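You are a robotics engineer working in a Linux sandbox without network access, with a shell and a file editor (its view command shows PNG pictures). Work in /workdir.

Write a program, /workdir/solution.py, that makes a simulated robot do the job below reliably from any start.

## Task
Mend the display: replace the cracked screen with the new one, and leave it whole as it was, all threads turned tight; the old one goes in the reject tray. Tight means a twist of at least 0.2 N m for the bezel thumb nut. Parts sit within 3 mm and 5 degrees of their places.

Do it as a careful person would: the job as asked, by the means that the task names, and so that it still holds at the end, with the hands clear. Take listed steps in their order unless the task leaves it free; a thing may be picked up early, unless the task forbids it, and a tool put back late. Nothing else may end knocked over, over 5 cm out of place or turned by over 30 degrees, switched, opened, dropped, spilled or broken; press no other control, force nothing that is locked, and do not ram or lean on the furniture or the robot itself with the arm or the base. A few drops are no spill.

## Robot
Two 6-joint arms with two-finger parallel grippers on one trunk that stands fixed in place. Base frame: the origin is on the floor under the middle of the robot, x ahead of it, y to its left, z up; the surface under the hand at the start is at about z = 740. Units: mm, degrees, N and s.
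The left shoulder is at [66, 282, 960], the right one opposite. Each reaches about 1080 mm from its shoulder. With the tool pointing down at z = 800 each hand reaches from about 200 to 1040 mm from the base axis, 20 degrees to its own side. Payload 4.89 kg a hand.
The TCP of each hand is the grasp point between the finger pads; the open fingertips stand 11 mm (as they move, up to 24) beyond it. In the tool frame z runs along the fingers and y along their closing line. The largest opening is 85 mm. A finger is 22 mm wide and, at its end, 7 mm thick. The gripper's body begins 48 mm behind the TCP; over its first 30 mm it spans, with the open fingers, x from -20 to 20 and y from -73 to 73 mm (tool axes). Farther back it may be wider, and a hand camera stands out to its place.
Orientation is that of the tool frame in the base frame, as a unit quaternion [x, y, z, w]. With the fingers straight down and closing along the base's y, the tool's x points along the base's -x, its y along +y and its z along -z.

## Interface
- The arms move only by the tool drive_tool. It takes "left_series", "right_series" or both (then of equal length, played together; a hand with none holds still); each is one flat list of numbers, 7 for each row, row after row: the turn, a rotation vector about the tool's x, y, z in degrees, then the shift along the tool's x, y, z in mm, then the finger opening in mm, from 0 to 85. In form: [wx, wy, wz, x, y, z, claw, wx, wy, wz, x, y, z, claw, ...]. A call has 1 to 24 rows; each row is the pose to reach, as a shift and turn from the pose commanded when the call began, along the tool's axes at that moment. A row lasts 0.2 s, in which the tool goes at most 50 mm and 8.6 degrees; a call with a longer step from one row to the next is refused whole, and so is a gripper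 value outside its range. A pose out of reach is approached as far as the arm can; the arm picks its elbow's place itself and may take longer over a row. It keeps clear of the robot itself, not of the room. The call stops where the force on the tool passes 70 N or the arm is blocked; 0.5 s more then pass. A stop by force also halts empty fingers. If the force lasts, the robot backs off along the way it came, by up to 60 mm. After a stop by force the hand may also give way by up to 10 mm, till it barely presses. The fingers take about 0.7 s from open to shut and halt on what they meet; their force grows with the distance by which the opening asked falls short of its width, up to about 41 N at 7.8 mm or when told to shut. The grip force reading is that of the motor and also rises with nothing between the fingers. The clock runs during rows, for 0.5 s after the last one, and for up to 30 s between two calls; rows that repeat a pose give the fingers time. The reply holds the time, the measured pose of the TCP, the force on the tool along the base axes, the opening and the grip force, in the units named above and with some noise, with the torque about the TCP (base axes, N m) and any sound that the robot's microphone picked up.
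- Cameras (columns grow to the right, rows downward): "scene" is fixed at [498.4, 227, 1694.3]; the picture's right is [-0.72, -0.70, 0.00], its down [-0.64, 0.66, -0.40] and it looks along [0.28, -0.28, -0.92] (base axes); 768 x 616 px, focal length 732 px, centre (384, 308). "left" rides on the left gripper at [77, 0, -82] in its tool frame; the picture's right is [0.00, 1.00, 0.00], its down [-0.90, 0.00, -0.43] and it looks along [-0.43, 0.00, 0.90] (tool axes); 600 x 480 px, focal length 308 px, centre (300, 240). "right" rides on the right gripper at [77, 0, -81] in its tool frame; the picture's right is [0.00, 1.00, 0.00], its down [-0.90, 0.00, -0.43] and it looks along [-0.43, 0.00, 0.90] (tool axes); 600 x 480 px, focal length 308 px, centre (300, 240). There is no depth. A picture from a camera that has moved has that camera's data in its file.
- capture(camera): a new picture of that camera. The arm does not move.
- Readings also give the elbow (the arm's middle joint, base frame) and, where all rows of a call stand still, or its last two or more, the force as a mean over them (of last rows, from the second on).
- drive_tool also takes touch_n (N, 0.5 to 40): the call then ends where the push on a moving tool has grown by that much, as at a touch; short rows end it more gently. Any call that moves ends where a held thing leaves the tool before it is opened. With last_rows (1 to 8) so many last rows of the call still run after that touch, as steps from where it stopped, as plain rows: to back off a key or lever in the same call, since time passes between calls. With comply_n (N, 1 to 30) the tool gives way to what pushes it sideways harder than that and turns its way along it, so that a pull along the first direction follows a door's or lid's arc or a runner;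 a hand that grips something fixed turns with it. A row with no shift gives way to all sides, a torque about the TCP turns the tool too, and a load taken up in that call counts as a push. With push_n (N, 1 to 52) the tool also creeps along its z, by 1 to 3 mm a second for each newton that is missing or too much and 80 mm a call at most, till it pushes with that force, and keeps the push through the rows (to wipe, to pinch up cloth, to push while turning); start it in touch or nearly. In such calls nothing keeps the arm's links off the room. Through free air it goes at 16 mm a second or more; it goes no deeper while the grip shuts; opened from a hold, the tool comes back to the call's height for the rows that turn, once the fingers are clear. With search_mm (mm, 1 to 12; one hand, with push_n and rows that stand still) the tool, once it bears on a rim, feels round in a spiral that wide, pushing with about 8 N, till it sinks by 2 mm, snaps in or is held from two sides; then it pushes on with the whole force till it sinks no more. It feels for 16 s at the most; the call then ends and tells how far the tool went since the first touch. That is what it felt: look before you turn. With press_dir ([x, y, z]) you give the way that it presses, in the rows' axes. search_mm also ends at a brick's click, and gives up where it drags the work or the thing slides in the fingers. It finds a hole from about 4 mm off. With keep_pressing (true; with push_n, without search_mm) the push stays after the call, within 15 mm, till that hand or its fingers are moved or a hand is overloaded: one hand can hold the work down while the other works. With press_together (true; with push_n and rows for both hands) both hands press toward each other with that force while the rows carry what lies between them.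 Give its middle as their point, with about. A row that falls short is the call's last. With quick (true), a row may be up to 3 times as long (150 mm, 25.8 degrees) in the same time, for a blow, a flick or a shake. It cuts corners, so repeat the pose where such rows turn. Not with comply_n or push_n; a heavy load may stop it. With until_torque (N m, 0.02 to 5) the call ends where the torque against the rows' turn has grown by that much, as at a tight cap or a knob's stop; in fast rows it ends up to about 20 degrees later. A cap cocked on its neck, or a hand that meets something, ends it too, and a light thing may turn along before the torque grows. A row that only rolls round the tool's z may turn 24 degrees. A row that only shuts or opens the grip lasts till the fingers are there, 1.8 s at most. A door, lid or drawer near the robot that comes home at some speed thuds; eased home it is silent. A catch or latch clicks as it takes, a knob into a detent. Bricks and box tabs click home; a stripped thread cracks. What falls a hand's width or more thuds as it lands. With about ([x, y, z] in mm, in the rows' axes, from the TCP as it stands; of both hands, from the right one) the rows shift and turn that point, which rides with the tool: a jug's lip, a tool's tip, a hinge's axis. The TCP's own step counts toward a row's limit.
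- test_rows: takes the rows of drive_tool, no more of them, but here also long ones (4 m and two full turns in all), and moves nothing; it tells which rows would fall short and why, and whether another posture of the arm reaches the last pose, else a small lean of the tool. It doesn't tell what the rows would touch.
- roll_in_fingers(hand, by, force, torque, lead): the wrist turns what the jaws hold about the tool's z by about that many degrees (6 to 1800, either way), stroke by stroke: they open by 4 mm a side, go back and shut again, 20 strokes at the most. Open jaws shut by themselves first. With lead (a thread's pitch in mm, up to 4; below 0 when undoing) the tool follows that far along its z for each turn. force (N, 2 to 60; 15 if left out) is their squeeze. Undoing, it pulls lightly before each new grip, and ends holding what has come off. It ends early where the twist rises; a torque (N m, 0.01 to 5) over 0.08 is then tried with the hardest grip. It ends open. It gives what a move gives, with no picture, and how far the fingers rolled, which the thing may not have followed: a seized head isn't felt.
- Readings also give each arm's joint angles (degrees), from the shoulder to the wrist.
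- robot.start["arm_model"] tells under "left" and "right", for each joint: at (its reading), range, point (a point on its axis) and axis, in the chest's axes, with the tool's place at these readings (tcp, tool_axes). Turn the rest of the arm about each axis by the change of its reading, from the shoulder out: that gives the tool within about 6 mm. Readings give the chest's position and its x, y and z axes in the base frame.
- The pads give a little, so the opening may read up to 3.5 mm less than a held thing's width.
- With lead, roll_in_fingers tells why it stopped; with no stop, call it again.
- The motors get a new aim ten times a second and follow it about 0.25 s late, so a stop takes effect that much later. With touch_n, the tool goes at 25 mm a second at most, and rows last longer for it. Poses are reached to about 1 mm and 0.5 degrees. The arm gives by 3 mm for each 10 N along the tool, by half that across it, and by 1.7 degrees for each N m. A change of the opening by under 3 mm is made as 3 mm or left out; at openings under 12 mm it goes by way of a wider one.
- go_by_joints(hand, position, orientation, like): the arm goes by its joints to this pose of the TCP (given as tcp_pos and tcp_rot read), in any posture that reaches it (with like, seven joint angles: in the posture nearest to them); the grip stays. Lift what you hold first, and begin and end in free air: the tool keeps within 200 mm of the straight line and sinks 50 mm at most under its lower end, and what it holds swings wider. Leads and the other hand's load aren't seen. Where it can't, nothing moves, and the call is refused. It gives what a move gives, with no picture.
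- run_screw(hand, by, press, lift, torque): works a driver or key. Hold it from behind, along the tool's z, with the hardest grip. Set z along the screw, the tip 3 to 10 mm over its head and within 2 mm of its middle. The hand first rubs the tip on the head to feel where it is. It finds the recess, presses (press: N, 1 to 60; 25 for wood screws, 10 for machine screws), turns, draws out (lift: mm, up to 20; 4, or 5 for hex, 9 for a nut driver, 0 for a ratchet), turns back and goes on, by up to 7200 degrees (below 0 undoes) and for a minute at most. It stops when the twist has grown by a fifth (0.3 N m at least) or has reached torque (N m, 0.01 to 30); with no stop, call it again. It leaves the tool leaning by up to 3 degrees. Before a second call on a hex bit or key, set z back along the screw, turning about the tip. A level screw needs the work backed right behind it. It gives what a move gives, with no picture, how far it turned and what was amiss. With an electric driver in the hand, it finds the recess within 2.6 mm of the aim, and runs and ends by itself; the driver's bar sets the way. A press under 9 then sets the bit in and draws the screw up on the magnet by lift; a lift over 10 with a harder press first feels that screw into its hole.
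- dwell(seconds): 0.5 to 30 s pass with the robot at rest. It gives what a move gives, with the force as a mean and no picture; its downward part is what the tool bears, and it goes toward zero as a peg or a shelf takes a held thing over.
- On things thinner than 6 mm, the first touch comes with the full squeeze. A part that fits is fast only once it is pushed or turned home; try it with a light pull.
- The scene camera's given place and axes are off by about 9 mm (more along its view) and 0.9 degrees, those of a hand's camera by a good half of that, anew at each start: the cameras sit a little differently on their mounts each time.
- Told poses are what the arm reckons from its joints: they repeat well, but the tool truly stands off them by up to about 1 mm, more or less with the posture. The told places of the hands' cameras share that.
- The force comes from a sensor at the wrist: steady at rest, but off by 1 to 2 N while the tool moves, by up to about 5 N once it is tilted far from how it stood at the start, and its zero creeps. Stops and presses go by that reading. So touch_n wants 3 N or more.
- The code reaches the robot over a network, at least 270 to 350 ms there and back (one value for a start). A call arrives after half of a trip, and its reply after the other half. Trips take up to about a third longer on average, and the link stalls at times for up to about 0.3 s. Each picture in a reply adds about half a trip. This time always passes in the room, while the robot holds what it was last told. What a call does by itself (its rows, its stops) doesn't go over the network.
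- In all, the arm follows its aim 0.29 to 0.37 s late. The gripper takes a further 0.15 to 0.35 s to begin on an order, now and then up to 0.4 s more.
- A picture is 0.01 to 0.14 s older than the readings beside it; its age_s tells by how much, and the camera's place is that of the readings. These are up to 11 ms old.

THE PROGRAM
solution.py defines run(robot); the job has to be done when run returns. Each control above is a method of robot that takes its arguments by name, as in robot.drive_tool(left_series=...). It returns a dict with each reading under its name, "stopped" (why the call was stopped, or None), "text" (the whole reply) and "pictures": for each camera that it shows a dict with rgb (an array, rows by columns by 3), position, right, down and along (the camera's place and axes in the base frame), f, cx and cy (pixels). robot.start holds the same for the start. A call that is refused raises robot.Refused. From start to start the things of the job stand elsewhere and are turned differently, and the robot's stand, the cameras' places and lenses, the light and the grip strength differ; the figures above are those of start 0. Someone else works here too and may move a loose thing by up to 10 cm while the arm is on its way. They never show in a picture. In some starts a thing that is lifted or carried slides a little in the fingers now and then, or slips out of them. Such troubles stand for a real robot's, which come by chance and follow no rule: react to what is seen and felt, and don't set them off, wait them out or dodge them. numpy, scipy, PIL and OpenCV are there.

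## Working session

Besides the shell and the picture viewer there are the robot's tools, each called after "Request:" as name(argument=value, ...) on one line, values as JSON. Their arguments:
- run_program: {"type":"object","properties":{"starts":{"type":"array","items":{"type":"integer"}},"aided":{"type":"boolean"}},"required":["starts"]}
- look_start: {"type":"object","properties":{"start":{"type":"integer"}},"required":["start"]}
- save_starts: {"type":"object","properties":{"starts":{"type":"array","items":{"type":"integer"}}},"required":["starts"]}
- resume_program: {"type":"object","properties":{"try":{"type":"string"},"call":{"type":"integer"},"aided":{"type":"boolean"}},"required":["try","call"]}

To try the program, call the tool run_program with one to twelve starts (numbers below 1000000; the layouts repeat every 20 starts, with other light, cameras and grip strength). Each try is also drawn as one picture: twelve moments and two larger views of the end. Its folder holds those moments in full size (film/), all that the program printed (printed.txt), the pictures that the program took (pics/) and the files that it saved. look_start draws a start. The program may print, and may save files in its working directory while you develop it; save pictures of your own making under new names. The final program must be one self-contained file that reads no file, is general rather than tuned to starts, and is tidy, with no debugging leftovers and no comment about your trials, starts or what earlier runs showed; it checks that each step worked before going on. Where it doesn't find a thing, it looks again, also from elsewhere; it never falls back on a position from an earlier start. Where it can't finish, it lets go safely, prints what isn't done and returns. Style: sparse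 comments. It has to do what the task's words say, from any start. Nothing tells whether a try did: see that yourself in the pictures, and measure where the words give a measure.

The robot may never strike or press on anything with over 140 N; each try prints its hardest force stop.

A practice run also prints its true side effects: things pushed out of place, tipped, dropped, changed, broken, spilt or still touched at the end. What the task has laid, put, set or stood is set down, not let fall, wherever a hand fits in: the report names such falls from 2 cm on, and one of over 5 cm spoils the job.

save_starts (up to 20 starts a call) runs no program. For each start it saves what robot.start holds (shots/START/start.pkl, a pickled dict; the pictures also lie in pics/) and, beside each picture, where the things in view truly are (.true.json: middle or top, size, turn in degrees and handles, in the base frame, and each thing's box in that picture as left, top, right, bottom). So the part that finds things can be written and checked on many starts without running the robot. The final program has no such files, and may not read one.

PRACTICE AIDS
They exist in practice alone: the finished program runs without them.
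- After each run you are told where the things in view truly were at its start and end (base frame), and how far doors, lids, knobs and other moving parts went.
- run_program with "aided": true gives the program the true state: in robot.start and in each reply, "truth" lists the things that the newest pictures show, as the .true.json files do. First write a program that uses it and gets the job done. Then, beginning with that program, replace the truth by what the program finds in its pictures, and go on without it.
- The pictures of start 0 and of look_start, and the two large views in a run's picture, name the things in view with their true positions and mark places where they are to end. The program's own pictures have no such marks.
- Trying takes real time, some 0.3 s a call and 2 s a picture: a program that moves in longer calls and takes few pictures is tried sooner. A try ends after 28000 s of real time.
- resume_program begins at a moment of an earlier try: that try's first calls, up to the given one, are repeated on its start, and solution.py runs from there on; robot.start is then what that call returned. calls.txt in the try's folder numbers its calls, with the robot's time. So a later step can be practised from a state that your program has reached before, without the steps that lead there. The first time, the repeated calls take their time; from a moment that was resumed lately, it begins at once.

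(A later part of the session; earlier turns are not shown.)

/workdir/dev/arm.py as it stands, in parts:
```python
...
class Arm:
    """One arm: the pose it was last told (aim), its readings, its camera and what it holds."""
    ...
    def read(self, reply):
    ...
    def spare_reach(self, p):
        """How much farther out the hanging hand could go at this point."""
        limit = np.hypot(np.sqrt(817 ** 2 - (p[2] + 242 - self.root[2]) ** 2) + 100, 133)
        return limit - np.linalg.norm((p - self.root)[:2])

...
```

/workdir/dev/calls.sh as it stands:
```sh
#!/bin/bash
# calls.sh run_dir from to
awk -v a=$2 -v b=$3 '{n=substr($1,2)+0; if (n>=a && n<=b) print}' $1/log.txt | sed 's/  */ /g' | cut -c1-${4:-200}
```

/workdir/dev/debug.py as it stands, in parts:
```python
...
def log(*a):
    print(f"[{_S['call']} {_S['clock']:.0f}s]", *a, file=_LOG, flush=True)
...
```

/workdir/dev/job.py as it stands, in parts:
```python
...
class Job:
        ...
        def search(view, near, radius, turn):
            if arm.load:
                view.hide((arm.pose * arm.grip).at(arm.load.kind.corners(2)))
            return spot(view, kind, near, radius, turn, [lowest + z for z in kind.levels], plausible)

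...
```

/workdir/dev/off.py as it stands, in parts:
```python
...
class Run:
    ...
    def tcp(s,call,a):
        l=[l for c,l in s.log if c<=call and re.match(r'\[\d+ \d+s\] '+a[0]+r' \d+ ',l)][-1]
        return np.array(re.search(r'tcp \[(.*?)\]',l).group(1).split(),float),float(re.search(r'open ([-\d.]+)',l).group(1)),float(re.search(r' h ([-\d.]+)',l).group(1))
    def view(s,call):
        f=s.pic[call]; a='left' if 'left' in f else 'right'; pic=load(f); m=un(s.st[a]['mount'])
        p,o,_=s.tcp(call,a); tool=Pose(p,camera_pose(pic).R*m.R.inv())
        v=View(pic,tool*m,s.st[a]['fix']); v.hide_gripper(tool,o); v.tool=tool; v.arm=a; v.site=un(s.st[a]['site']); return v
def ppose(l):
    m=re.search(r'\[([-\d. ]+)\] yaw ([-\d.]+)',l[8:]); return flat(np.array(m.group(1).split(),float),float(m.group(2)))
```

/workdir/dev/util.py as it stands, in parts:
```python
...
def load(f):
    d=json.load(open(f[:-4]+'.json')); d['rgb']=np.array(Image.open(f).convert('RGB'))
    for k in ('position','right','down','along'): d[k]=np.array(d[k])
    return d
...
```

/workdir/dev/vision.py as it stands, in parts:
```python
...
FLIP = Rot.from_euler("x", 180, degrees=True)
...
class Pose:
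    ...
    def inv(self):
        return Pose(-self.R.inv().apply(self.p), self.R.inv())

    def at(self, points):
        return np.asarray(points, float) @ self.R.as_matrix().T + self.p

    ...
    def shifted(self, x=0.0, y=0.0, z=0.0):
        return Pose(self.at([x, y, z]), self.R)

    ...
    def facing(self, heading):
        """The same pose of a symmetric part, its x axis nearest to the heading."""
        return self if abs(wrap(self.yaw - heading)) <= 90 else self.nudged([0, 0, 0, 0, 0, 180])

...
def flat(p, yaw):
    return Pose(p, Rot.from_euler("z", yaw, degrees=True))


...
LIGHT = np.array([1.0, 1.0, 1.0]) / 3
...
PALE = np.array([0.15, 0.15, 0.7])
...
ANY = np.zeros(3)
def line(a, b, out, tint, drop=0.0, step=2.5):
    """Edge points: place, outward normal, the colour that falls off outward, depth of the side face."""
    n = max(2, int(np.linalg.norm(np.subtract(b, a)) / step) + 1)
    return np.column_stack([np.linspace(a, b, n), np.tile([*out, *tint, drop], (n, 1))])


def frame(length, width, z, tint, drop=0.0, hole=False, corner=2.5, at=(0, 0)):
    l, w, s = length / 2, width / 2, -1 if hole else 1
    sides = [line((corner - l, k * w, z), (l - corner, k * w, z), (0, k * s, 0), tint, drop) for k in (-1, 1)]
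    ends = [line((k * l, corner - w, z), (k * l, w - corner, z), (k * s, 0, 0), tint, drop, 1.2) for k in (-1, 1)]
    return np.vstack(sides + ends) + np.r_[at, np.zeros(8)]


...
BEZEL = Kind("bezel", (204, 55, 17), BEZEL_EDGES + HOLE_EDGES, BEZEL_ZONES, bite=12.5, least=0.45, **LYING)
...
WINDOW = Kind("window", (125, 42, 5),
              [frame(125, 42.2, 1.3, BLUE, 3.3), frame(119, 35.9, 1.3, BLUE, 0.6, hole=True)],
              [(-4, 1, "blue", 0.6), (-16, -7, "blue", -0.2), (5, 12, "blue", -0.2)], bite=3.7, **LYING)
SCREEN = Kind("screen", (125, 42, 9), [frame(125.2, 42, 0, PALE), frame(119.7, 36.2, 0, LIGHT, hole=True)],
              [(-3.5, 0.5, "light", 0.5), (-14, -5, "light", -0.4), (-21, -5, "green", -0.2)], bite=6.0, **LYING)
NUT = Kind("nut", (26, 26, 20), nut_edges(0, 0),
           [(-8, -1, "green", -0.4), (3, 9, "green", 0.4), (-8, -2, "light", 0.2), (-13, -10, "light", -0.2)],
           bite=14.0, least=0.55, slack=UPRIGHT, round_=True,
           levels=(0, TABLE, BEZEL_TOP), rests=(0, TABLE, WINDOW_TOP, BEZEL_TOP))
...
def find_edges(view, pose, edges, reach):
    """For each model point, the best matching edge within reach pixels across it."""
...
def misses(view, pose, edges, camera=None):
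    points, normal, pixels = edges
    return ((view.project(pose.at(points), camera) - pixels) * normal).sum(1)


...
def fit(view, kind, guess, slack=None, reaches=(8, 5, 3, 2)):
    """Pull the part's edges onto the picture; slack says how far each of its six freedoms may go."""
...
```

View /tmp/m.png

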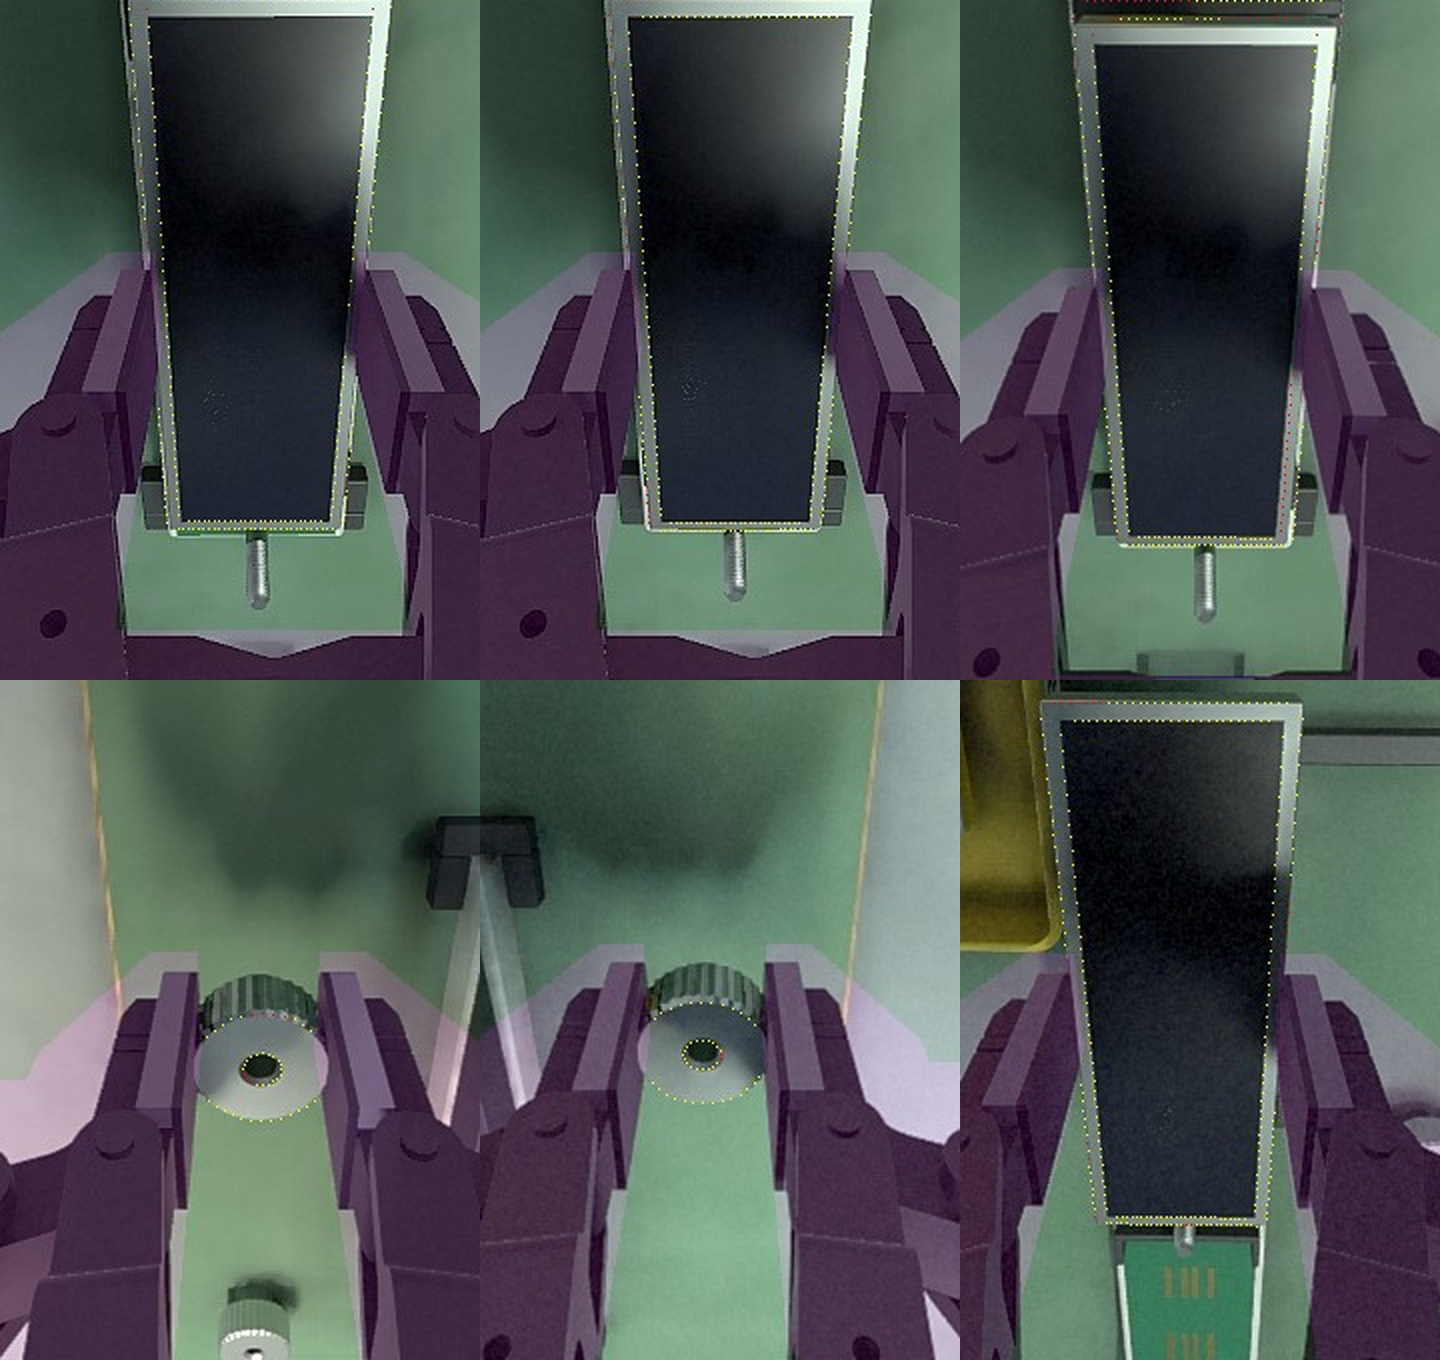

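```bash
cd /workdir; cat > dev/t17.py <<'EOF'
exec(open('/workdir/dev/off.py').read())
import glob,ast
for d in sorted(glob.glob('runs/01[02]_start*')):
    R=Run(d); prev=None; out=[]; arm=None
    for i,(c,l) in enumerate(R.log):
        if 'STEP' in l: arm=l.split('STEP')[1].split()[0]
        if 'STEP' in l or 'LOST' in l or 'RETRY' in l: prev=None
        if ' grip [' in l:
            s=[x for cc,x in R.log[i-3:i] if 'spot' in x][-1]
            if 'TRUE' not in s: continue
            t=np.array(ast.literal_eval(re.search(r'TRUE (\[.*?\])',s).group(1))); tilt=s.split('TRUE')[1].split('tilt')[1].split()[0]
            p,o,h=R.tcp(c,arm); v=flat(p,h).inv().at(t)
            if prev is not None and (np.abs(v-prev).max()>1.6): out.append(f"  {c} {s.split()[3]} true offset {prev} -> {v} tilt {tilt}")
            elif prev is None and 'nut' in s and (abs(v[0])>1.2 or abs(v[2]+19.5)>1.5): out.append(f"  {c} first {s.split()[3]} {v}")
            prev=v
    print(d,len(out)); print('\n'.join(out[:8]))
EOF
python dev/t17.py | grep -v '^$'
```

```text
runs/010_start0 1
  318 first nut [  1.9   -0.29 -17.5 ]
runs/010_start1 0
runs/010_start14 0
runs/010_start2 1
  259 bezel true offset [ -0.1  -0.4 -15.2] -> [ -0.3   0.  -19.9] tilt 0
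runs/010_start3 0
runs/010_start9 0
runs/012_start10 2
  291 screen true offset [ -0.01  -0.5  -20.7 ] -> [ -0.5   0.1 -22.6] tilt 1
  470 window true offset [  2.79   0.37 -19.8 ] -> [ -0.69   0.31 -20.5 ] tilt 0
runs/012_start11 3
  82 nut true offset [  0.37  -1.34 -19.  ] -> [  0.8   1.  -19.6] tilt 0
  129 nut true offset [ -0.    -0.22 -20.7 ] -> [ -0.8  -0.  -16.8] tilt 0
  214 screen true offset [ -6.08   0.7  -19.  ] -> [  2.9    0.49 -19.9 ] tilt 0
runs/012_start12 1
  82 nut true offset [ -0.28   0.14 -19.2 ] -> [ -0.4   0.5 -16.5] tilt 0
runs/012_start13 0
runs/012_start14 0
runs/012_start15 0
runs/012_start16 1
  141 first nut [ -0.74   0.73 -21.1 ]
runs/012_start4 0
runs/012_start5 1
  130 nut true offset [  0.2    0.98 -20.3 ] -> [  0.7  -0.7 -21. ] tilt 0
runs/012_start6 0
runs/012_start7 0
runs/012_start8 1
  369 first nut [  1.7    0.09 -18.8 ]
```

```bash
cd /workdir; bash dev/calls.sh runs/012_start11 122 134 230; echo; bash dev/calls.sh runs/012_start12 76 86 230; echo;  bash dev/calls.sh runs/012_start11 207 216 230
```

```text
[122 287s] l 3 claw 0 tcp [763.2 159.1 825.7] err [-0.27 -0.26 0.21] h 334.7 tilt 0.2 F [ 0.24 0.05 -0.7 ] M [-0.01 0.02 0. ] open 25.6 
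[123 289s] l 6 claw 0 tcp [763.4 159.1 830.4] err [-0.07 -0.26 -0.29] h 334.7 tilt 0.2 F [-0.03 1.01 -0.81] M [-0.15 -0.03 0.01] open 25.6 
[124 290s] l 3 claw 0 tcp [763.4 159.1 830.4] err [-0.07 -0.26 -0.29] h 334.7 tilt 0.2 F [-0.04 0.97 -0.79] M [-0.14 0.01 0. ] open 25.6 
[125 292s] l 3 claw 0 tcp [763.1 159.2 835.7] err [-0.37 -0.16 0.17] h 334.7 tilt 0.2 F [ 0.23 0.6 -0.59] M [-0.04 0.04 0. ] open 25.6 
[126 292s] spot nut #63 [762.4 159.8 826.4] yaw 334.75 tilt 3.83 sup 0.75 TRUE [763.0, 159.0, 815.0] yaw 59.0 tilt 0 z [805.0, 826.0] 
[126 292s] grip [0. 0. 9.53] [0. 0. 0.]
[127 298s] l 20 {'touch_n': 6} claw 0 tcp [711.4 158.8 821.4] err [-0.42 -0.8 0.07] h 176.8 tilt 0.3 F [0.2 0.8 0. ] M [-0.1 0.03 0.01] open 25.6 
[128 302s] l 11 {'touch_n': 6} claw 0 tcp [683. 159.8 813.8] err [-0.41 0.07 0.28] h 89.9 tilt 0.3 F [ 0.3 0.5 -0.1] M [-0.08 0.05 0.01] open 24.9 
[129 302s] spot nut #63 [683.4 155.7 804.3] yaw 89.96 tilt 4.29 sup 0.79 TRUE [683.0, 159.0, 797.0] yaw 164.0 tilt 0 z [787.0, 807.0] 
[129 302s] level nut NOT LEVEL
[129 302s] grip [-4.07 0.41 9.51] [ 0. -4. -0.]
[130 305s] l 8 {'touch_n': 4} claw 0 tcp [682.2 162.7 784.9] err [-0.8 -0.43 0.14] h 90.0 tilt 4.1 F [ 0.5 0.8 -0.3] M [-0.12 0.06 0.02] open 24.9 
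[131 308s] l 20 {'touch_n': 3.5} claw 0 tcp [682.5 163.1 776.8] err [-0.5 -0.03 0. ] h 90.0 tilt 4.1 F [0.1 0.2 0.4] M [-0.05 0. 0.01] open 24.9 stopped in row 9 (left hand): the force on the tool changed by as much as was asked; 
[131 308s] lowered: above by -2.96
[132 309s] l 1 claw 38 tcp [682.5 163.1 776.8] err [-0.5 -0.03 0. ] h 90.0 tilt 4.1 F [0.09 0.45 0.24] M [-0.08 0.02 0.01] open 37.6 
[133 311s] l 5 claw 38 tcp [682.6 163.1 798.5] err [-0.4 -0.03 -0.3 ] h 90.0 tilt 4.1 F [ 0.12 0.31 -0.38] M [-0.04 -0.01 -0.02] open 37.6 
[133 311s] STEP left park bezel 35
[133 311s] STATE 4
[134 313s] l 4 claw 38 tcp [682.4 163.1 836.3] err [-0.52 -0.03 0.32] h 90.0 tilt 4.1 F [-0.05 0.37 -0.54] M [-0.02 -0.02 0. ] open 37.6 

[76 186s] r 3 claw 0 tcp [663.1 -9.2 825.1] err [-0.1 -0.26 0.03] h 368.6 tilt 0.1 F [-0.67 -0.08 -0.24] M [ 0.01 -0.07 -0.02] open 25.6 
[77 188s] r 6 claw 0 tcp [663.4 -9. 830.1] err [ 0.2 -0.06 -0.17] h 368.6 tilt 0.1 F [-0.46 0.06 -0.34] M [-0.02 -0.05 -0.01] open 25.6 
[78 190s] r 3 claw 0 tcp [663.4 -9. 830.1] err [ 0.2 -0.06 -0.17] h 368.6 tilt 0.1 F [-0.44 0.08 -0.41] M [ 0. -0.05 -0.02] open 25.6 
[79 191s] r 3 claw 0 tcp [663.3 -9.1 835.2] err [ 0.1 -0.16 -0.03] h 368.6 tilt 0.0 F [-0.32 0.29 -0.5 ] M [-0.03 -0.04 0. ] open 25.6 
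[80 191s] spot nut #4 [662.1 -9.4 825.6] yaw 8.65 tilt 3.95 sup 0.91 TRUE [663.0, -9.0, 816.0] yaw 58.0 tilt 0 z [806.0, 826.0] 
[80 191s] grip [0. 0. 9.53] [0. 0. 0.]
[81 196s] r 13 {'touch_n': 6} claw 0 tcp [583.5 -9.4 812.5] err [ 0.44 -0.59 -0.72] h 270.2 tilt 0.2 F [ 0.3 0.2 -0.4] M [-0.03 0.03 0. ] open 25.3 
[82 196s] spot nut #1 [583.6 -5.8 803.0] yaw 270.23 tilt 0.19 sup 0.86 TRUE [584.0, -9.0, 796.0] yaw -44.0 tilt 0 z [786.0, 806.0] 
[82 196s] level nut [583.7 -5.8 803.0] yaw 270.23 tilt 0.00 sup 0.79
[82 196s] grip [-3.54 -0.22 9.54] [0.14 0.13 0. ]
[83 200s] r 8 {'touch_n': 4} claw 0 tcp [583. -12.5 784.4] err [ 0.14 -0.13 0.18] h 270.2 tilt 0.2 F [-0.2 -0.1 0.5] M [ 0.02 -0.01 0. ] open 25.3 
[84 202s] r 20 {'touch_n': 3.5} claw 0 tcp [582.8 -12.4 776.5] err [-0.06 -0.03 0. ] h 270.2 tilt 0.2 F [0.2 0.4 0.6] M [-0.05 0.01 -0.02] open 25.3 stopped in row 10 (right hand): the force on the tool changed by as much as was a
[84 202s] lowered: above by -2.72
[85 204s] r 1 claw 38 tcp [582.8 -12.4 776.5] err [-0.06 -0.03 0. ] h 270.2 tilt 0.2 F [0.03 0.19 0.43] M [-0.02 0. -0.02] open 38.1 
[86 206s] r 5 claw 38 tcp [582.3 -12.8 798.3] err [-0.56 -0.43 -0.2 ] h 270.2 tilt 0.2 F [ 0.07 0.02 -0.35] M [ 0.01 0.01 -0.03] open 38.1 
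[86 206s] STEP left remove_nut
[86 206s] STATE 3

[207 459s] r 1 claw 0 tcp [758.2 -63. 800. ] err [-0.02 -0.01 -0.15] h 265.3 tilt 23.7 F [ 0.49 -0.22 0.52] M [0.04 0.1 0.02] open 42.0 
[208 461s] r 6 claw 0 tcp [758.1 -62.8 807.8] err [-0.12 0.19 -0.35] h 265.3 tilt 23.7 F [ 0.59 -0.25 -0.47] M [0.05 0.09 0.01] open 42.0 
[209 462s] r 3 claw 0 tcp [758.1 -62.8 807.8] err [-0.12 0.19 -0.35] h 265.3 tilt 23.7 F [ 0.61 -0.3 -0.52] M [0.01 0.08 0.01] open 42.0 
[210 464s] r 5 claw 0 tcp [757.8 -63. 853. ] err [-0.42 -0.01 -0.62] h 265.3 tilt 23.7 F [ 0.37 -0.23 -0.64] M [0.03 0.1 0. ] open 42.0 
[211 464s] spot screen #1 [758.2 -57.5 838.9] yaw 266.57 tilt 25.76 sup 0.98 TRUE [759.0, -57.0, 834.0] yaw -94.0 tilt 26 z [803.0, 865.0] 
[211 464s] grip [ 0.65 -0.01 15.16] [-0. -1.97 0.16]
[212 467s] r 6 claw 0 tcp [758.3 -56.2 854.5] err [-0.35 0.17 0.03] h 266.7 tilt 1.6 F [-0.01 -0.55 -0.76] M [-0.05 0.05 0.01] open 42.0 
[213 474s] r 16 {'touch_n': 6} claw 0 tcp [ 842.5 -183.1 807.9] err [ 0.17 0.1 -0.02] h 270.1 tilt 1.9 F [-0.2 0.2 -0.6] M [-0.06 -0.02 0. ] open 42.0 
[214 474s] spot screen #1 [842.5 -184.2 792.8] yaw 270.03 tilt 0.04 sup 0.96 TRUE [843.0, -186.0, 788.0] yaw -90.0 tilt 0 z [783.0, 793.0] 
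[214 474s] level screen [842.5 -184.2 792.8] yaw 270.03 tilt 0.00 sup 0.97
[214 474s] grip [ 0.59 -0.02 15.16] [-0.03 -1.87 0.16]
[215 474s] spot tray #5 [842.4 -184.2 775.8] yaw 89.97 tilt 0.00 sup 0.50 TRUE [843.0, -185.0, 763.0] yaw -90.0 tilt 0 z [750.0, 776.0] 
[216 474s] spot screen #1 [842.5 -184.2 792.8] yaw 270.03 tilt 0.03 sup 0.96 TRUE [843.0, -186.0, 788.0] yaw -90.0 tilt 0 z [783.0, 793.0] 
[216 474s] level screen [842.5 -184.2 792.8] yaw 270.03 tilt 0.00 sup 0.97
[216 474s] grip [ 0.58 -0.02 15.16] [-0.03 -1.86 0.16]
```

```bash
cd /workdir; for d in runs/01[02]_start*; do for n in $(grep LOST $d/log.txt | sed 's/^\[\([0-9]*\).*/\1/'); do echo "== $d $n"; grep STEP $d/log.txt | awk -v n=$n '{k=substr($1,2)+0; if (k<=n) l=$0} END{print l}'; bash dev/calls.sh $d $((n-4)) $((n+4)) 190 | grep -v "level\|RETRY"; done; done
```

```text
== runs/012_start10 451
[434 928s] STEP left refit window housing
[447 956s] l 3 claw 0 tcp [714.8 276.7 806.8] err [-0.47 -0.57 -0.4 ] h 90.0 tilt 0.2 F [ 0.06 -0.96 -0.48] M [0.15 0.02 0.02] open 41.9 
[448 956s] spot window #1 [714.8 276.8 788.1] yaw 90.03 tilt 0.31 sup 0.97 TRUE [715.0, 277.0, 786.0] yaw -90.0 tilt 0 z [783.0, 789.0] 
[448 956s] grip [ 0.25 -0.06 18.21] [-0.07 -0.09 -0.02]
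[449 960s] l 8 {'touch_n': 6} claw 0 tcp [713.3 202.7 828.8] err [-0.13 0.12 -0.4 ] h 90.0 tilt 0.2 F [0.9 0. 0. ] M [-0.01 0.15 0.02] open 41.9 
[450 960s] spot window #1 [713.3 202.8 810.2] yaw 90.07 tilt 0.47 sup 0.99 TRUE [713.0, 203.0, 808.0] yaw -90.0 tilt 0 z [806.0, 811.0] 
[450 960s] grip [ 0.21 -0.03 18.21] [-0.06 -0.07 -0.02]
[451 968s] LOST [713.3 44.4 829.5] 29.4 stopped in row 17 (left hand): the held thing left the tool; the commanded pose is now the measured one
[452 970s] l 1 claw 41.4 tcp [713.3 44.3 829.4] err [ 0.09 -0.1 0.2 ] h 90.3 tilt 0.1 F [-0.04 0.4 0.56] M [-0.07 0.03 0.01] open 41.5 
[453 972s] l 3 claw 41.4 tcp [713.3 44.4 836.2] err [ 0.09 -0. 0.22] h 90.3 tilt 0.1 F [-0.51 -0.43 -0.34] M [ 0.05 -0.04 0. ] open 41.5 
[454 974s] l 3 claw 85 tcp [712.8 33.2 836. ] err [-0.48 -0.16 0.02] h 89.7 tilt 0.2 F [-0.29 -0.93 0.04] M [ 0.11 -0.02 0. ] open 85.2 
[455 974s] spot housing #3 [712.5 25.9 768.0] yaw 90.94 tilt 0.00 sup 0.51 TRUE [713.0, 26.0, 774.0] yaw -90.0 tilt 0 z [750.0, 798.0] 
== runs/012_start11 195
[179 402s] STEP right reject
[191 426s] r 6 claw 0 tcp [762.2 75.8 800.5] err [-0.4 0.11 -0.2 ] h 270.1 tilt 0.2 F [ 0.2 0.07 -0.93] M [-0.07 -0.01 -0.01] open 42.0 
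[192 428s] r 3 claw 0 tcp [762.1 75.8 800.5] err [-0.5 0.11 -0.2 ] h 270.1 tilt 0.2 F [ 0.18 0.12 -0.95] M [-0.01 0.04 -0.01] open 42.0 
[193 430s] r 4 claw 0 tcp [761.5 75.8 831. ] err [-1.1 0.11 -0.1 ] h 270.1 tilt 0.1 F [ 0.17 0.15 -0.57] M [-0.02 0.02 -0.01] open 42.0 
[194 430s] spot screen #63 [761.5 75.8 815.2] yaw 270.35 tilt 0.57 sup 0.78 TRUE [762.0, 74.0, 810.0] yaw -90.0 tilt 0 z [806.0, 815.0] 
[194 430s] grip [-0.2 0. 16.32] [ 0.04 -0.04 -0.19]
[195 438s] LOST [761.9 -60.8 830.7] 31.2 stopped in row 14 (right hand): the held thing left the tool; the commanded pose is now the measured one
[196 440s] r 1 claw 43.2 tcp [761.9 -61.1 830.6] err [-0.52 -0.3 -0.5 ] h 270.1 tilt 0.0 F [ 0.25 0.16 -0.1 ] M [-0.06 0.08 -0.02] open 43.5 
[197 441s] r 3 claw 43.2 tcp [761.8 -61.1 835.2] err [-0.62 -0.3 -0.58] h 270.1 tilt 0.0 F [ 0.04 -0.31 -0.34] M [ 0.02 -0.05 0.01] open 43.5 
[198 444s] r 7 claw 85 tcp [ 841.8 -184.2 885.7] err [-0.71 0.06 -0.08] h 270.1 tilt 0.1 F [ 0.17 -0.02 0.13] M [-0.05 0.05 0. ] open 85.1 
[199 444s] spot tray #1 [842.3 -184.4 775.8] yaw 90.00 tilt 0.00 sup 1.00 TRUE [843.0, -185.0, 763.0] yaw -90.0 tilt 0 z [750.0, 776.0] 
== runs/012_start12 193
[179 419s] STEP right reject
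[189 440s] r 3 claw 56 tcp [662.7 74.6 792.5] err [-0.09 -0.01 -0.1 ] h 270.1 tilt 0.1 F [-0.1 0.2 0.82] M [-0.03 -0.03 0. ] open 56.3 
[190 442s] r 1 claw 0 tcp [662.8 74.6 792.7] err [ 0.01 -0.01 0.1 ] h 270.1 tilt 0.1 F [-0.05 0.24 0.92] M [-0.03 -0.01 0. ] open 41.9 
[191 444s] r 6 claw 0 tcp [662.7 74.6 800.5] err [-0.09 -0.01 -0.1 ] h 270.1 tilt 0.1 F [-0.03 0.14 -0.57] M [ 0.02 0. -0.03] open 41.9 
[192 446s] r 3 claw 0 tcp [662.7 74.6 800.4] err [-0.09 -0.01 -0.2 ] h 270.1 tilt 0.1 F [ 0.03 0.14 -0.56] M [-0.03 0. -0.03] open 41.9 
[193 447s] LOST [662.7 74.6 830.4] 31.2 stopped in row 4 (right hand): the held thing left the tool; the commanded pose is now the measured one
[194 449s] r 1 claw 43.2 tcp [662.7 74.6 830.4] err [-0.09 -0.01 0. ] h 270.1 tilt 0.1 F [0.21 0.21 0.13] M [ 0.01 0.02 -0.01] open 43.2 
[195 450s] r 3 claw 43.2 tcp [662.6 74.7 835.7] err [-0.19 0.09 0.02] h 270.1 tilt 0.1 F [-0.1 0.1 0.22] M [ 0. 0.01 -0.03] open 43.2 
[196 453s] r 10 claw 85 tcp [ 742.7 -185.5 885.7] err [-0.29 -0.66 0.02] h 270.2 tilt 0.2 F [-0.04 0.06 0.48] M [-0.03 -0.05 -0.01] open 85.1 
[197 453s] spot tray #1 [742.9 -185.2 775.7] yaw 90.05 tilt 0.00 sup 1.00 TRUE [743.0, -185.0, 763.0] yaw -90.0 tilt 0 z [750.0, 776.0] 
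== runs/012_start12 289
[274 611s] STEP left refit bezel housing
[285 632s] l 3 claw 69 tcp [748.6 327. 783.6] err [ 0.01 -0.19 0.39] h 90.0 tilt 0.2 F [ 0.21 0.16 -0.16] M [0.02 0.01 0.01] open 69.1 
[286 634s] l 1 claw 0 tcp [748.8 327. 783.3] err [ 0.21 -0.19 0.09] h 89.6 tilt 0.2 F [0.2 0.15 0.04] M [-0.03 0.03 0.01] open 54.7 
[287 636s] l 6 claw 0 tcp [748.9 327. 790.8] err [ 0.31 -0.19 -0.41] h 89.7 tilt 0.2 F [ 0.31 0.03 -1.13] M [-0.02 0.03 -0.02] open 54.7 
[288 638s] l 3 claw 0 tcp [748.9 327. 790.8] err [ 0.31 -0.19 -0.41] h 89.7 tilt 0.2 F [ 0.27 0.02 -1.17] M [-0.04 0.05 -0.01] open 54.7 
[289 640s] LOST [748.5 326.9 808.7] 43.2 stopped in row 3 (left hand): the held thing left the tool; the commanded pose is now the measured one
[290 641s] l 1 claw 55.2 tcp [748.6 326.8 808.7] err [ 0.01 -0.39 0.4 ] h 89.6 tilt 0.2 F [ 0.11 -0.12 -0.36] M [ 0.01 -0.01 -0.02] open 55.7 
[291 643s] l 3 claw 55.2 tcp [748.6 326.9 836.5] err [ 0.01 -0.29 0.82] h 89.6 tilt 0.2 F [-0.02 -0.11 -0.05] M [ 0.01 0.01 -0.01] open 55.7 
[292 646s] l 10 claw 85 tcp [662.6 83. 835.4] err [-0.4 -0.34 -0.28] h 89.7 tilt 0.2 F [ 0.23 -0.11 -0.45] M [-0.05 0.01 0. ] open 85.1 
[293 646s] spot housing #1 [662.8 74.1 767.7] yaw 90.06 tilt 0.00 sup 0.86 TRUE [663.0, 74.0, 774.0] yaw -90.0 tilt 0 z [750.0, 798.0] 
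== runs/012_start13 223
[213 486s] STEP right refit new screen empty housing
[219 497s] r 4 claw 56 tcp [ 702.7 -185.4 797.1] err [ 0.2 -0.35 -0.3 ] h 270.0 tilt 0.2 F [-0.11 0.44 0.1 ] M [-0.07 -0.06 0.02] open 56.1 
[220 499s] r 5 {'touch_n': 5} claw 56 tcp [ 702.7 -185.1 783.3] err [ 0.2 -0.05 -0.1 ] h 270.0 tilt 0.2 F [0.2 0.2 0.5] M [-0.04 0.03 0.02] open 56.1 
[221 501s] r 3 claw 56 tcp [ 702.7 -185.1 783.3] err [ 0.2 -0.05 -0.1 ] h 270.0 tilt 0.2 F [0.16 0.08 0.44] M [0.01 0.02 0.02] open 56.1 
[222 504s] r 1 claw 0 tcp [ 702.7 -185.1 783.3] err [ 0.2 -0.05 -0.1 ] h 270.0 tilt 0.2 F [0.14 0.07 0.52] M [-0.06 0.03 0.03] open 42.0 
[223 506s] LOST [ 702.5 -185.2 791.2] 30.9 stopped in row 6 (right hand): the held thing left the tool; the commanded pose is now the measured one
[224 508s] r 1 claw 42.9 tcp [ 702.4 -185.2 791.1] err [-0.1 -0.15 -0.1 ] h 270.0 tilt 0.2 F [-0.23 0.45 0.1 ] M [-0.1 0.01 -0.01] open 42.8 
[225 509s] r 4 claw 42.9 tcp [ 702.6 -185.2 835.6] err [ 0.1 -0.15 0.12] h 270.0 tilt 0.2 F [-0.27 0.11 -0.1 ] M [-0.12 0.03 -0.01] open 42.8 
[226 512s] r 10 claw 85 tcp [761.5 66.4 836.4] err [-1.28 -0.32 0.92] h 270.1 tilt 0.5 F [ 0.31 0.39 -0.2 ] M [-0.05 0.01 0. ] open 85.3 
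[227 512s] spot empty housing #1 [762.5 74.3 767.5] yaw 90.37 tilt 0.00 sup 0.84 TRUE [763.0, 75.0, 774.0] yaw -90.0 tilt 0 z [750.0, 798.0] 
== runs/012_start13 321
[304 641s] STEP left refit window housing
[317 668s] l 3 claw 0 tcp [765.4 325.3 807.5] err [ 0.2 -0.58 0.1 ] h 90.1 tilt 0.4 F [ 0.02 0.49 -0.1 ] M [-0.07 0.09 -0.01] open 42.0 
[318 668s] spot window #1 [765.3 325.2 788.8] yaw 89.96 tilt 0.40 sup 0.98 TRUE [766.0, 326.0, 787.0] yaw -90.0 tilt 0 z [784.0, 789.0] 
[318 668s] grip [-0.17 -0.1 18.52] [-0.16 -0.2 0.17]
[319 672s] l 8 {'touch_n': 6} claw 0 tcp [762.7 252.9 828.8] err [-0.22 0.69 -0.6 ] h 90.1 tilt 0.4 F [0.8 0.8 0.6] M [-0.1 0.13 -0.01] open 42.0 
[320 672s] spot window #1 [762.6 252.7 810.2] yaw 89.99 tilt 0.38 sup 0.99 TRUE [763.0, 253.0, 808.0] yaw -90.0 tilt 0 z [806.0, 811.0] 
[320 672s] grip [-0.19 -0.09 18.52] [-0.17 -0.2 0.15]
[321 680s] LOST [762.3 85. 829.6] 26.9 stopped in row 18 (left hand): the held thing left the tool; the commanded pose is now the measured one
[322 682s] l 1 claw 38.9 tcp [762.2 84.8 829.5] err [-0.68 -0.2 0.1 ] h 90.7 tilt 0.4 F [0.95 0.6 0.13] M [-0.08 0.15 0. ] open 38.9 
[323 684s] l 3 claw 38.9 tcp [762.2 84.7 836.1] err [-0.68 -0.3 0.22] h 90.6 tilt 0.4 F [ 0.52 0.93 -0.14] M [-0.11 0.1 -0.02] open 38.9 
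[324 686s] l 3 claw 85 tcp [762.2 83. 835.8] err [-0.57 0.41 -0.08] h 90.3 tilt 0.4 F [0.19 0.71 0.52] M [-0.07 0.03 0. ] open 84.8 
[325 686s] spot housing #3 [762.5 74.6 767.9] yaw 90.46 tilt 0.00 sup 0.67 TRUE [763.0, 75.0, 774.0] yaw -90.0 tilt 0 z [750.0, 798.0] 
```

```bash
cd /workdir; cat > dev/t18.py <<'EOF'
exec(open('/workdir/dev/off.py').read()); exec(open('/workdir/dev/arm.py').read())
import json,glob
for n in range(20):
    st=pickle.load(open(f'shots/{n}/start.pkl','rb'))
    class Rb: start=st
    st.setdefault('stopped',None)
    A=[Arm(Rb,k) for k in ('left','right')]
    T={}
    for f in glob.glob(f'shots/{n}/pics/*scene.true.json'):
        j=json.load(open(f)); j=j if isinstance(j,list) else j.get('things',j)
        for t in j: T.setdefault(t['name'],t)
    if n==0: print(A[0].root,A[1].root); [print(k,{a:b for a,b in v.items() if a!='box'}) for k,v in T.items()]
    c=np.array(T['display bezel']['centre'],float) if 'display bezel' in T else None
    if c is None: print(n,'?'); continue
    print(n,c[:2],'tray',np.array(T['reject tray']['centre'][:2])-c[:2] if 'reject tray' in T else None,[round(a.spare_reach(np.array([c[0]+dx,c[1]+dy*a.side,z]))) for a in A for dx,dy,z in ((0,0,840),(62,84,840),(62,100,840),(0,140,840))])
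EOF
python dev/t18.py
```

```text
[ 60.2 420.  959.9] [  60.2 -420.   959.9]
new screen {'name': 'new screen', 'centre': [703.0, -185.0, 763.0], 'size': [125.0, 42.0, 9.0], 'yaw': -90.0, 'tilt': 0, 'foot_top_z': [759.0, 768.0]}
display window {'name': 'display window', 'centre': [763.0, 75.0, 779.0], 'size': [125.0, 42.0, 5.0], 'yaw': -90.0, 'tilt': 0, 'foot_top_z': [777.0, 782.0]}
display bezel {'name': 'display bezel', 'centre': [763.0, 75.0, 777.0], 'size': [204.0, 55.0, 17.0], 'yaw': -90.0, 'tilt': 0, 'foot_top_z': [769.0, 786.0]}
bezel thumb nut {'name': 'bezel thumb nut', 'centre': [763.0, 159.0, 796.0], 'size': [26.0, 26.0, 20.0], 'yaw': -90.0, 'tilt': 0, 'foot_top_z': [786.0, 806.0]}
cracked screen {'name': 'cracked screen', 'centre': [763.0, 75.0, 772.0], 'size': [125.0, 42.0, 9.0], 'yaw': -90.0, 'tilt': 0, 'foot_top_z': [768.0, 777.0]}
reject tray {'name': 'reject tray', 'top': [843.0, -185.0, 754.0], 'size': [170.0, 84.0], 'yaw': -90.0}
display housing {'name': 'display housing', 'centre': [763.0, 75.0, 774.0], 'size': [204.0, 55.0, 48.0], 'yaw': -90.0, 'tilt': 0, 'foot_top_z': [750.0, 798.0]}
display work board {'name': 'display work board', 'centre': [803.0, 75.0, 766.0], 'size': [800.0, 320.0, 52.0], 'yaw': -90.0, 'tilt': 0, 'foot_top_z': [740.0, 792.0]}Traceback (most recent call last):
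  File "/workdir/dev/t18.py", line 15, in <module>
    print(n,c[:2],'tray',np.array(T['reject tray']['centre'][:2])-c[:2] if 'reject tray' in T else None,[round(a.spare_reach(np.array([c[0]+dx,c[1]+dy*a.side,z]))) for a in A for dx,dy,z in ((0,0,840),(62,84,840),(62,100,840),(0,140,840))])
                                  ~~~~~~~~~~~~~~~~^^^^^^^^^^
KeyError: 'centre'
```

View /workdir/start0/pics/000_scene.png

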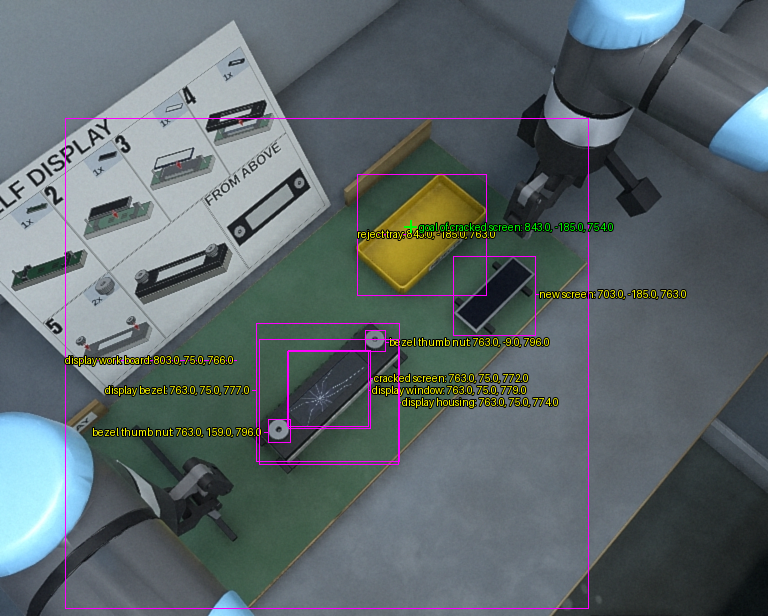

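```bash
cd /workdir; cat dev/t15.py; python dev/t15.py | cut -c1-220
```

```text
exec(open('/workdir/dev/off.py').read())
data={'new':[],'window':[],'bezel':[],'nut':[]}
for d in sys.argv[1:]:
    R=Run(d); pocket=None; what=None; M0=None
    for i,(c,l) in enumerate(R.log):
        if 'STEP' in l:
            w=l.split(); what=w[5] if w[4]=='refit' else 'nut' if w[4]=='screw_on' else None; arm=w[3]; pocket=None
        if ('housing #' in l or 'spot stud' in l) and 'None' not in l[:40]: pocket=ppose(l)
        if ' grip [' in l: g=re.findall(r'\[([-\d. ]+)\]',l[8:]); gp=np.array(g[0].split(),float); gr=np.array(g[1].split(),float)
        if 'lowered' in l and pocket and what:
            tcp,o,h=R.tcp(c,arm); pls=[x for cc,x in R.log if cc<=c and ' tcp ' in x]; pl=pls[-1]
            M=lambda x:np.array(re.search(r' M \[(.*?)\]',x).group(1).split(),float)
            m0=M([x for x in pls if 'stopped' not in x][-1])
            tilt=float(re.search(r'tilt ([\d.]+)',pl).group(1))
            T=hanging(tcp,h); p=T.R.inv().apply(T.at(gp)-pocket.p)[:2]
            if np.hypot(*p)<5 and tilt<1: data[what].append([*p,float(l.split()[-1])<2,*T.R.inv().apply(M(pl)-m0)[:2],wrap(2*(h-gr[2]-pocket.yaw))/2])
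W=np.full((420,1260,3),255,'uint8')
for j,(k,v) in enumerate(data.items()):
    v=np.array(v); ok=v[:,2]>0; print(k,v[ok,:2].mean(0),v[ok,:2].std(0),ok.sum(),len(v),'dyaw',v[ok,5].std().round(2))
    if k=='bezel': continue
    o=np.array([210+420*min(j,2),210])
    for t in range(-2,3): cv2.line(W,tuple((o+[t*100,-200]).tolist()),tuple((o+[t*100,200]).tolist()),(200,200,200) if t else (0,0,0)); cv2.line(W,tuple((o+[-200,t*100]).tolist()),tuple((o+[200,t*100]).tolist()),(200,200,200) if t else (0,0,0))
    cv2.putText(W,k,tuple((o-190).tolist()),0,.6,(0,0,0))
    for r in v:
        p=tuple((o+r[:2]*100).astype(int).tolist()); m=np.clip(r[4]/.15,-1,1)
        cv2.circle(W,p,7 if r[2] else 5,(0,180,0) if r[2] else (int(220-220*max(m,0)),int(220-220*abs(m)),int(220-220*max(-m,0))),-1)
        if not r[2]: cv2.circle(W,p,5,(0,0,0),1)
cv2.imwrite('/tmp/m.png',W)Traceback (most recent call last):
  File "/workdir/dev/t15.py", line 19, in <module>
    v=np.array(v); ok=v[:,2]>0; print(k,v[ok,:2].mean(0),v[ok,:2].std(0),ok.sum(),len(v),'dyaw',v[ok,5].std().round(2))
                      ~^^^^^
IndexError: too many indices for array: array is 1-dimensional, but 2 were indexed
```

```bash
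cd /workdir; python dev/t15.py runs/012_start* | cut -c1-220; cat > dev/t19.py <<'EOF'
exec(open('/workdir/dev/off.py').read())
# held screens: residual (mm, outward) of each end edge when the pose comes from the grasp (no refit along x)
import ast
rows=[]
for d in sorted(glob.glob('runs/012_start*')):
    R=Run(d); step=''
    for i,(c,l) in enumerate(R.log):
        if 'STEP' in l: step=l
        if 'spot screen' in l and 'new screen' in step and 'None' not in l[:40] and c in R.pic:
            v=R.view(c); p=ppose(l); held=abs(v.tool.p[2]-p.p[2])<25
            if 'tilt 0.' not in l.split('TRUE')[0]: continue
            lv=[x for cc,x in R.log[i:i+2] if 'level screen [' in x]
            if not lv: continue
            p=ppose(lv[0]).facing(v.tool.yaw)
            out=[]
            for x,o,t in ((62.6,1,PALE),(59.85,-1,LIGHT),(-59.85,1,LIGHT),(-62.6,-1,PALE)):
                e=line((x,-14,0),(x,14,0),(o,0,0),t,0,1.2); E,seen,hit=find_edges(v,p,e,3)
                r=misses(v,p,E); k=(misses(v,p.shifted(x=1),E)-r)
                out.append(np.median((-r/k)[hit]) if hit.mean()>.5 else np.nan)
            rows.append([held,*out,p.p[2]-v.tool.p[2]])
            if len([1 for r in rows[-4:] if r[0]])>3: rows.pop()
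            else: print(d[-7:],c,held,np.array(out),round(p.p[2]-v.tool.p[2],1))
r=np.array(rows,float)
for h in (0,1): print(h,np.nanmean(r[r[:,0]==h],0),np.nanstd(r[r[:,0]==h],0))
EOF
python dev/t19.py | tail -32
```

```text
new [-0.66 -0.14] [0.3  0.24] 11 95 dyaw 0.15
window [-0.23  0.11] [0.21 0.33] 10 28 dyaw 0.13
bezel [-0.21  0.25] [0.22 0.27] 10 10 dyaw 0.12
nut [0.05 0.08] [0.24 0.31] 20 20 dyaw 0.18
start15 228 True [ 0.37 -0.06 -0.46 -0.58] -16.3
start15 230 True [ 0.23 -0.07 -0.57  0.26] -16.3
start16 230 False [-0.02 -0.02 -0.21  0.04] -68.2
start16 239 True [ 0.14  0.05 -0.67 -0.07] -16.4
start16 241 True [ 0.01  0.27 -0.46 -0.42] -16.4
start16 243 True [-0.11  0.04 -0.7   0.49] -16.4
_start4 214 False [ 0.09 -0.32 -0.12  0.17] -68.1
_start4 223 True [ 0.18  0.03 -0.62 -0.13] -16.1
_start4 225 True [-0.02  0.13 -0.55 -0.25] -16.1
_start4 227 True [-0.01  0.13 -0.57  0.85] -16.1
_start5 216 False [ 0.17 -0.16  0.01 -0.01] -67.6
_start5 225 True [ 0.61  0.05 -0.59 -0.24] -16.2
_start5 227 True [ 0.47 -0.01 -0.57 -0.79] -16.2
_start5 229 True [ 0.23 -0.05 -0.59  0.28] -16.2
_start5 303 False [ 0.46 -0.08 -0.01 -0.02] -68.1
_start5 312 True [ 0.48  0.03 -0.31 -0.3 ] -15.8
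_start5 314 True [ 0.38  0.01 -0.24 -0.5 ] -15.8
_start5 316 True [ 0.19 -0.07 -0.3    nan] -15.8
_start6 218 False [ 0.51 -0.37  0.3  -0.17] -68.1
_start6 227 True [ 0.53 -0.03 -0.24 -0.11] -15.6
_start6 229 True [ 0.44 -0.01 -0.21 -0.58] -15.6
_start6 231 True [ 0.42 -0.09 -0.27   nan] -15.6
_start7 218 False [ 0.22 -0.13  0.08  0.25] -68.1
_start7 227 True [ 0.42  0.04 -0.36 -0.04] -16.3
_start7 229 True [-0.02 -0.   -0.13 -0.13] -16.3
_start7 231 True [ 0.08 -0.01 -0.15  0.67] -16.3
_start8 217 False [ 0.07 -0.05 -0.07  0.02] -68.2
_start8 226 True [ 0.58  0.04 -0.64 -0.23] -16.2
_start8 228 True [ 0.13  0.03 -0.63 -0.54] -16.2
_start8 230 True [ 0.03 -0.06 -0.72  0.27] -16.2
0 [  0.     0.27  -0.12  -0.08  -0.02 -68.11] [0.   0.18 0.12 0.21 0.11 0.25]
1 [  1.     0.22   0.05  -0.51  -0.08 -16.14] [0.   0.28 0.08 0.24 0.44 0.25]
```

View /tmp/m.png

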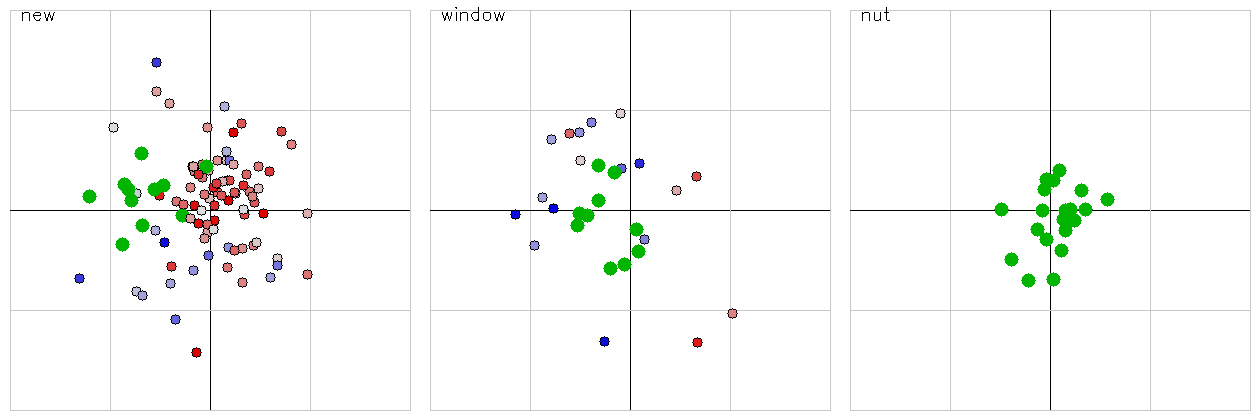

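```bash
cd /workdir; cat > dev/t20.py <<'EOF'
exec(open('/workdir/dev/off.py').read())
import ast
K={'screen':SCREEN,'window':WINDOW,'bezel':BEZEL,'nut':NUT}
holds=[]
for d in sorted(glob.glob('runs/012_start*'))+['runs/010_start2']:
    R=Run(d); cur=None
    for i,(c,l) in enumerate(R.log):
        if 'STEP' in l or 'LOST' in l or re.search(r' [lr] 1 claw [1-9]',l): cur=None
        if ' grip [' in l:
            s=[x for cc,x in R.log[i-3:i] if 'spot' in x][-1]
            g=re.findall(r'\[([-\d. ]+)\]',l[8:]); gp=np.array(g[0].split(),float); gr=np.array(g[1].split(),float)
            t=np.array(ast.literal_eval(re.search(r'TRUE (\[.*?\])',s).group(1))) if 'TRUE' in s else None
            if cur is None: cur=dict(run=d,kind=s.split()[3],grip=(gp,gr),items=[]); holds.append(cur)
            if len(cur['items'])<14: cur['items'].append((c,t,gp))
pickle.dump(holds,open('/tmp/holds.pkl','wb')); print(len(holds),sum(len(h['items']) for h in holds))
EOF
python dev/t20.py; cat > dev/t21.py <<'EOF'
exec(open('/workdir/dev/off.py').read())
holds=pickle.load(open('/tmp/holds.pkl','rb')); runs={}
V={'old':SCREEN.edges,
   'glass.3':np.vstack([frame(125.2,42,0,PALE),frame(119.7,36.2,0.3,LIGHT,0.3,hole=True)]),
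   'glass.3b':np.vstack([frame(125.2,42,0,PALE),frame(119.7,36.2,0.3,LIGHT,hole=True)]),
   'drop':np.vstack([frame(125.2,42,0,ANY,9),frame(119.7,36.2,0.3,LIGHT,hole=True)]),
   'inner':frame(119.7,36.2,0.3,LIGHT,hole=True)}
out={k:[] for k in V}
for h in holds:
    if h['kind']!='screen': continue
    R=runs.setdefault(h['run'],None) or Run(h['run']); runs[h['run']]=R
    g=Pose(h['grip'][0],Rot.from_rotvec(h['grip'][1],degrees=True)*FLIP)
    for c,t,gp in h['items'][:3]:
        v=R.view(c); e=v.tool*g
        for k,E in V.items():
            SCREEN.edges=E; f=fit(v,SCREEN,e,(1,1,3,.001,1.5,1.5),(3,2,2)); s=e.inv()*f
            out[k].append([f.support,*s.p,s.R.as_rotvec(degrees=True)[1]])
for k,v in out.items():
    v=np.array(v); print(k,'sup',np.percentile(v[:,0],[0,5,25,50]),'median',np.median(v[:,1:],0),'mad',np.median(abs(v[:,1:]-np.median(v[:,1:],0)),0))
EOF
python dev/t21.py
```

```text
129 469
old sup [0.48 0.67 0.84 0.91] median [ 0.13 -0.    0.47 -0.14] mad [0.06 0.02 0.21 0.09]
glass.3 sup [0.58 0.72 0.86 0.92] median [ 0.17 -0.    0.48 -0.13] mad [0.07 0.02 0.21 0.1 ]
glass.3b sup [0.56 0.68 0.88 0.92] median [ 0.13 -0.01  0.27 -0.12] mad [0.07 0.02 0.22 0.09]
drop sup [0.72 0.77 0.9  0.96] median [ 0.26  0.    0.44 -0.16] mad [0.08 0.02 0.19 0.07]
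inner sup [0.93 0.96 0.98 1.  ] median [ 0.13 -0.04  0.23 -0.11] mad [0.06 0.02 0.23 0.04]
```

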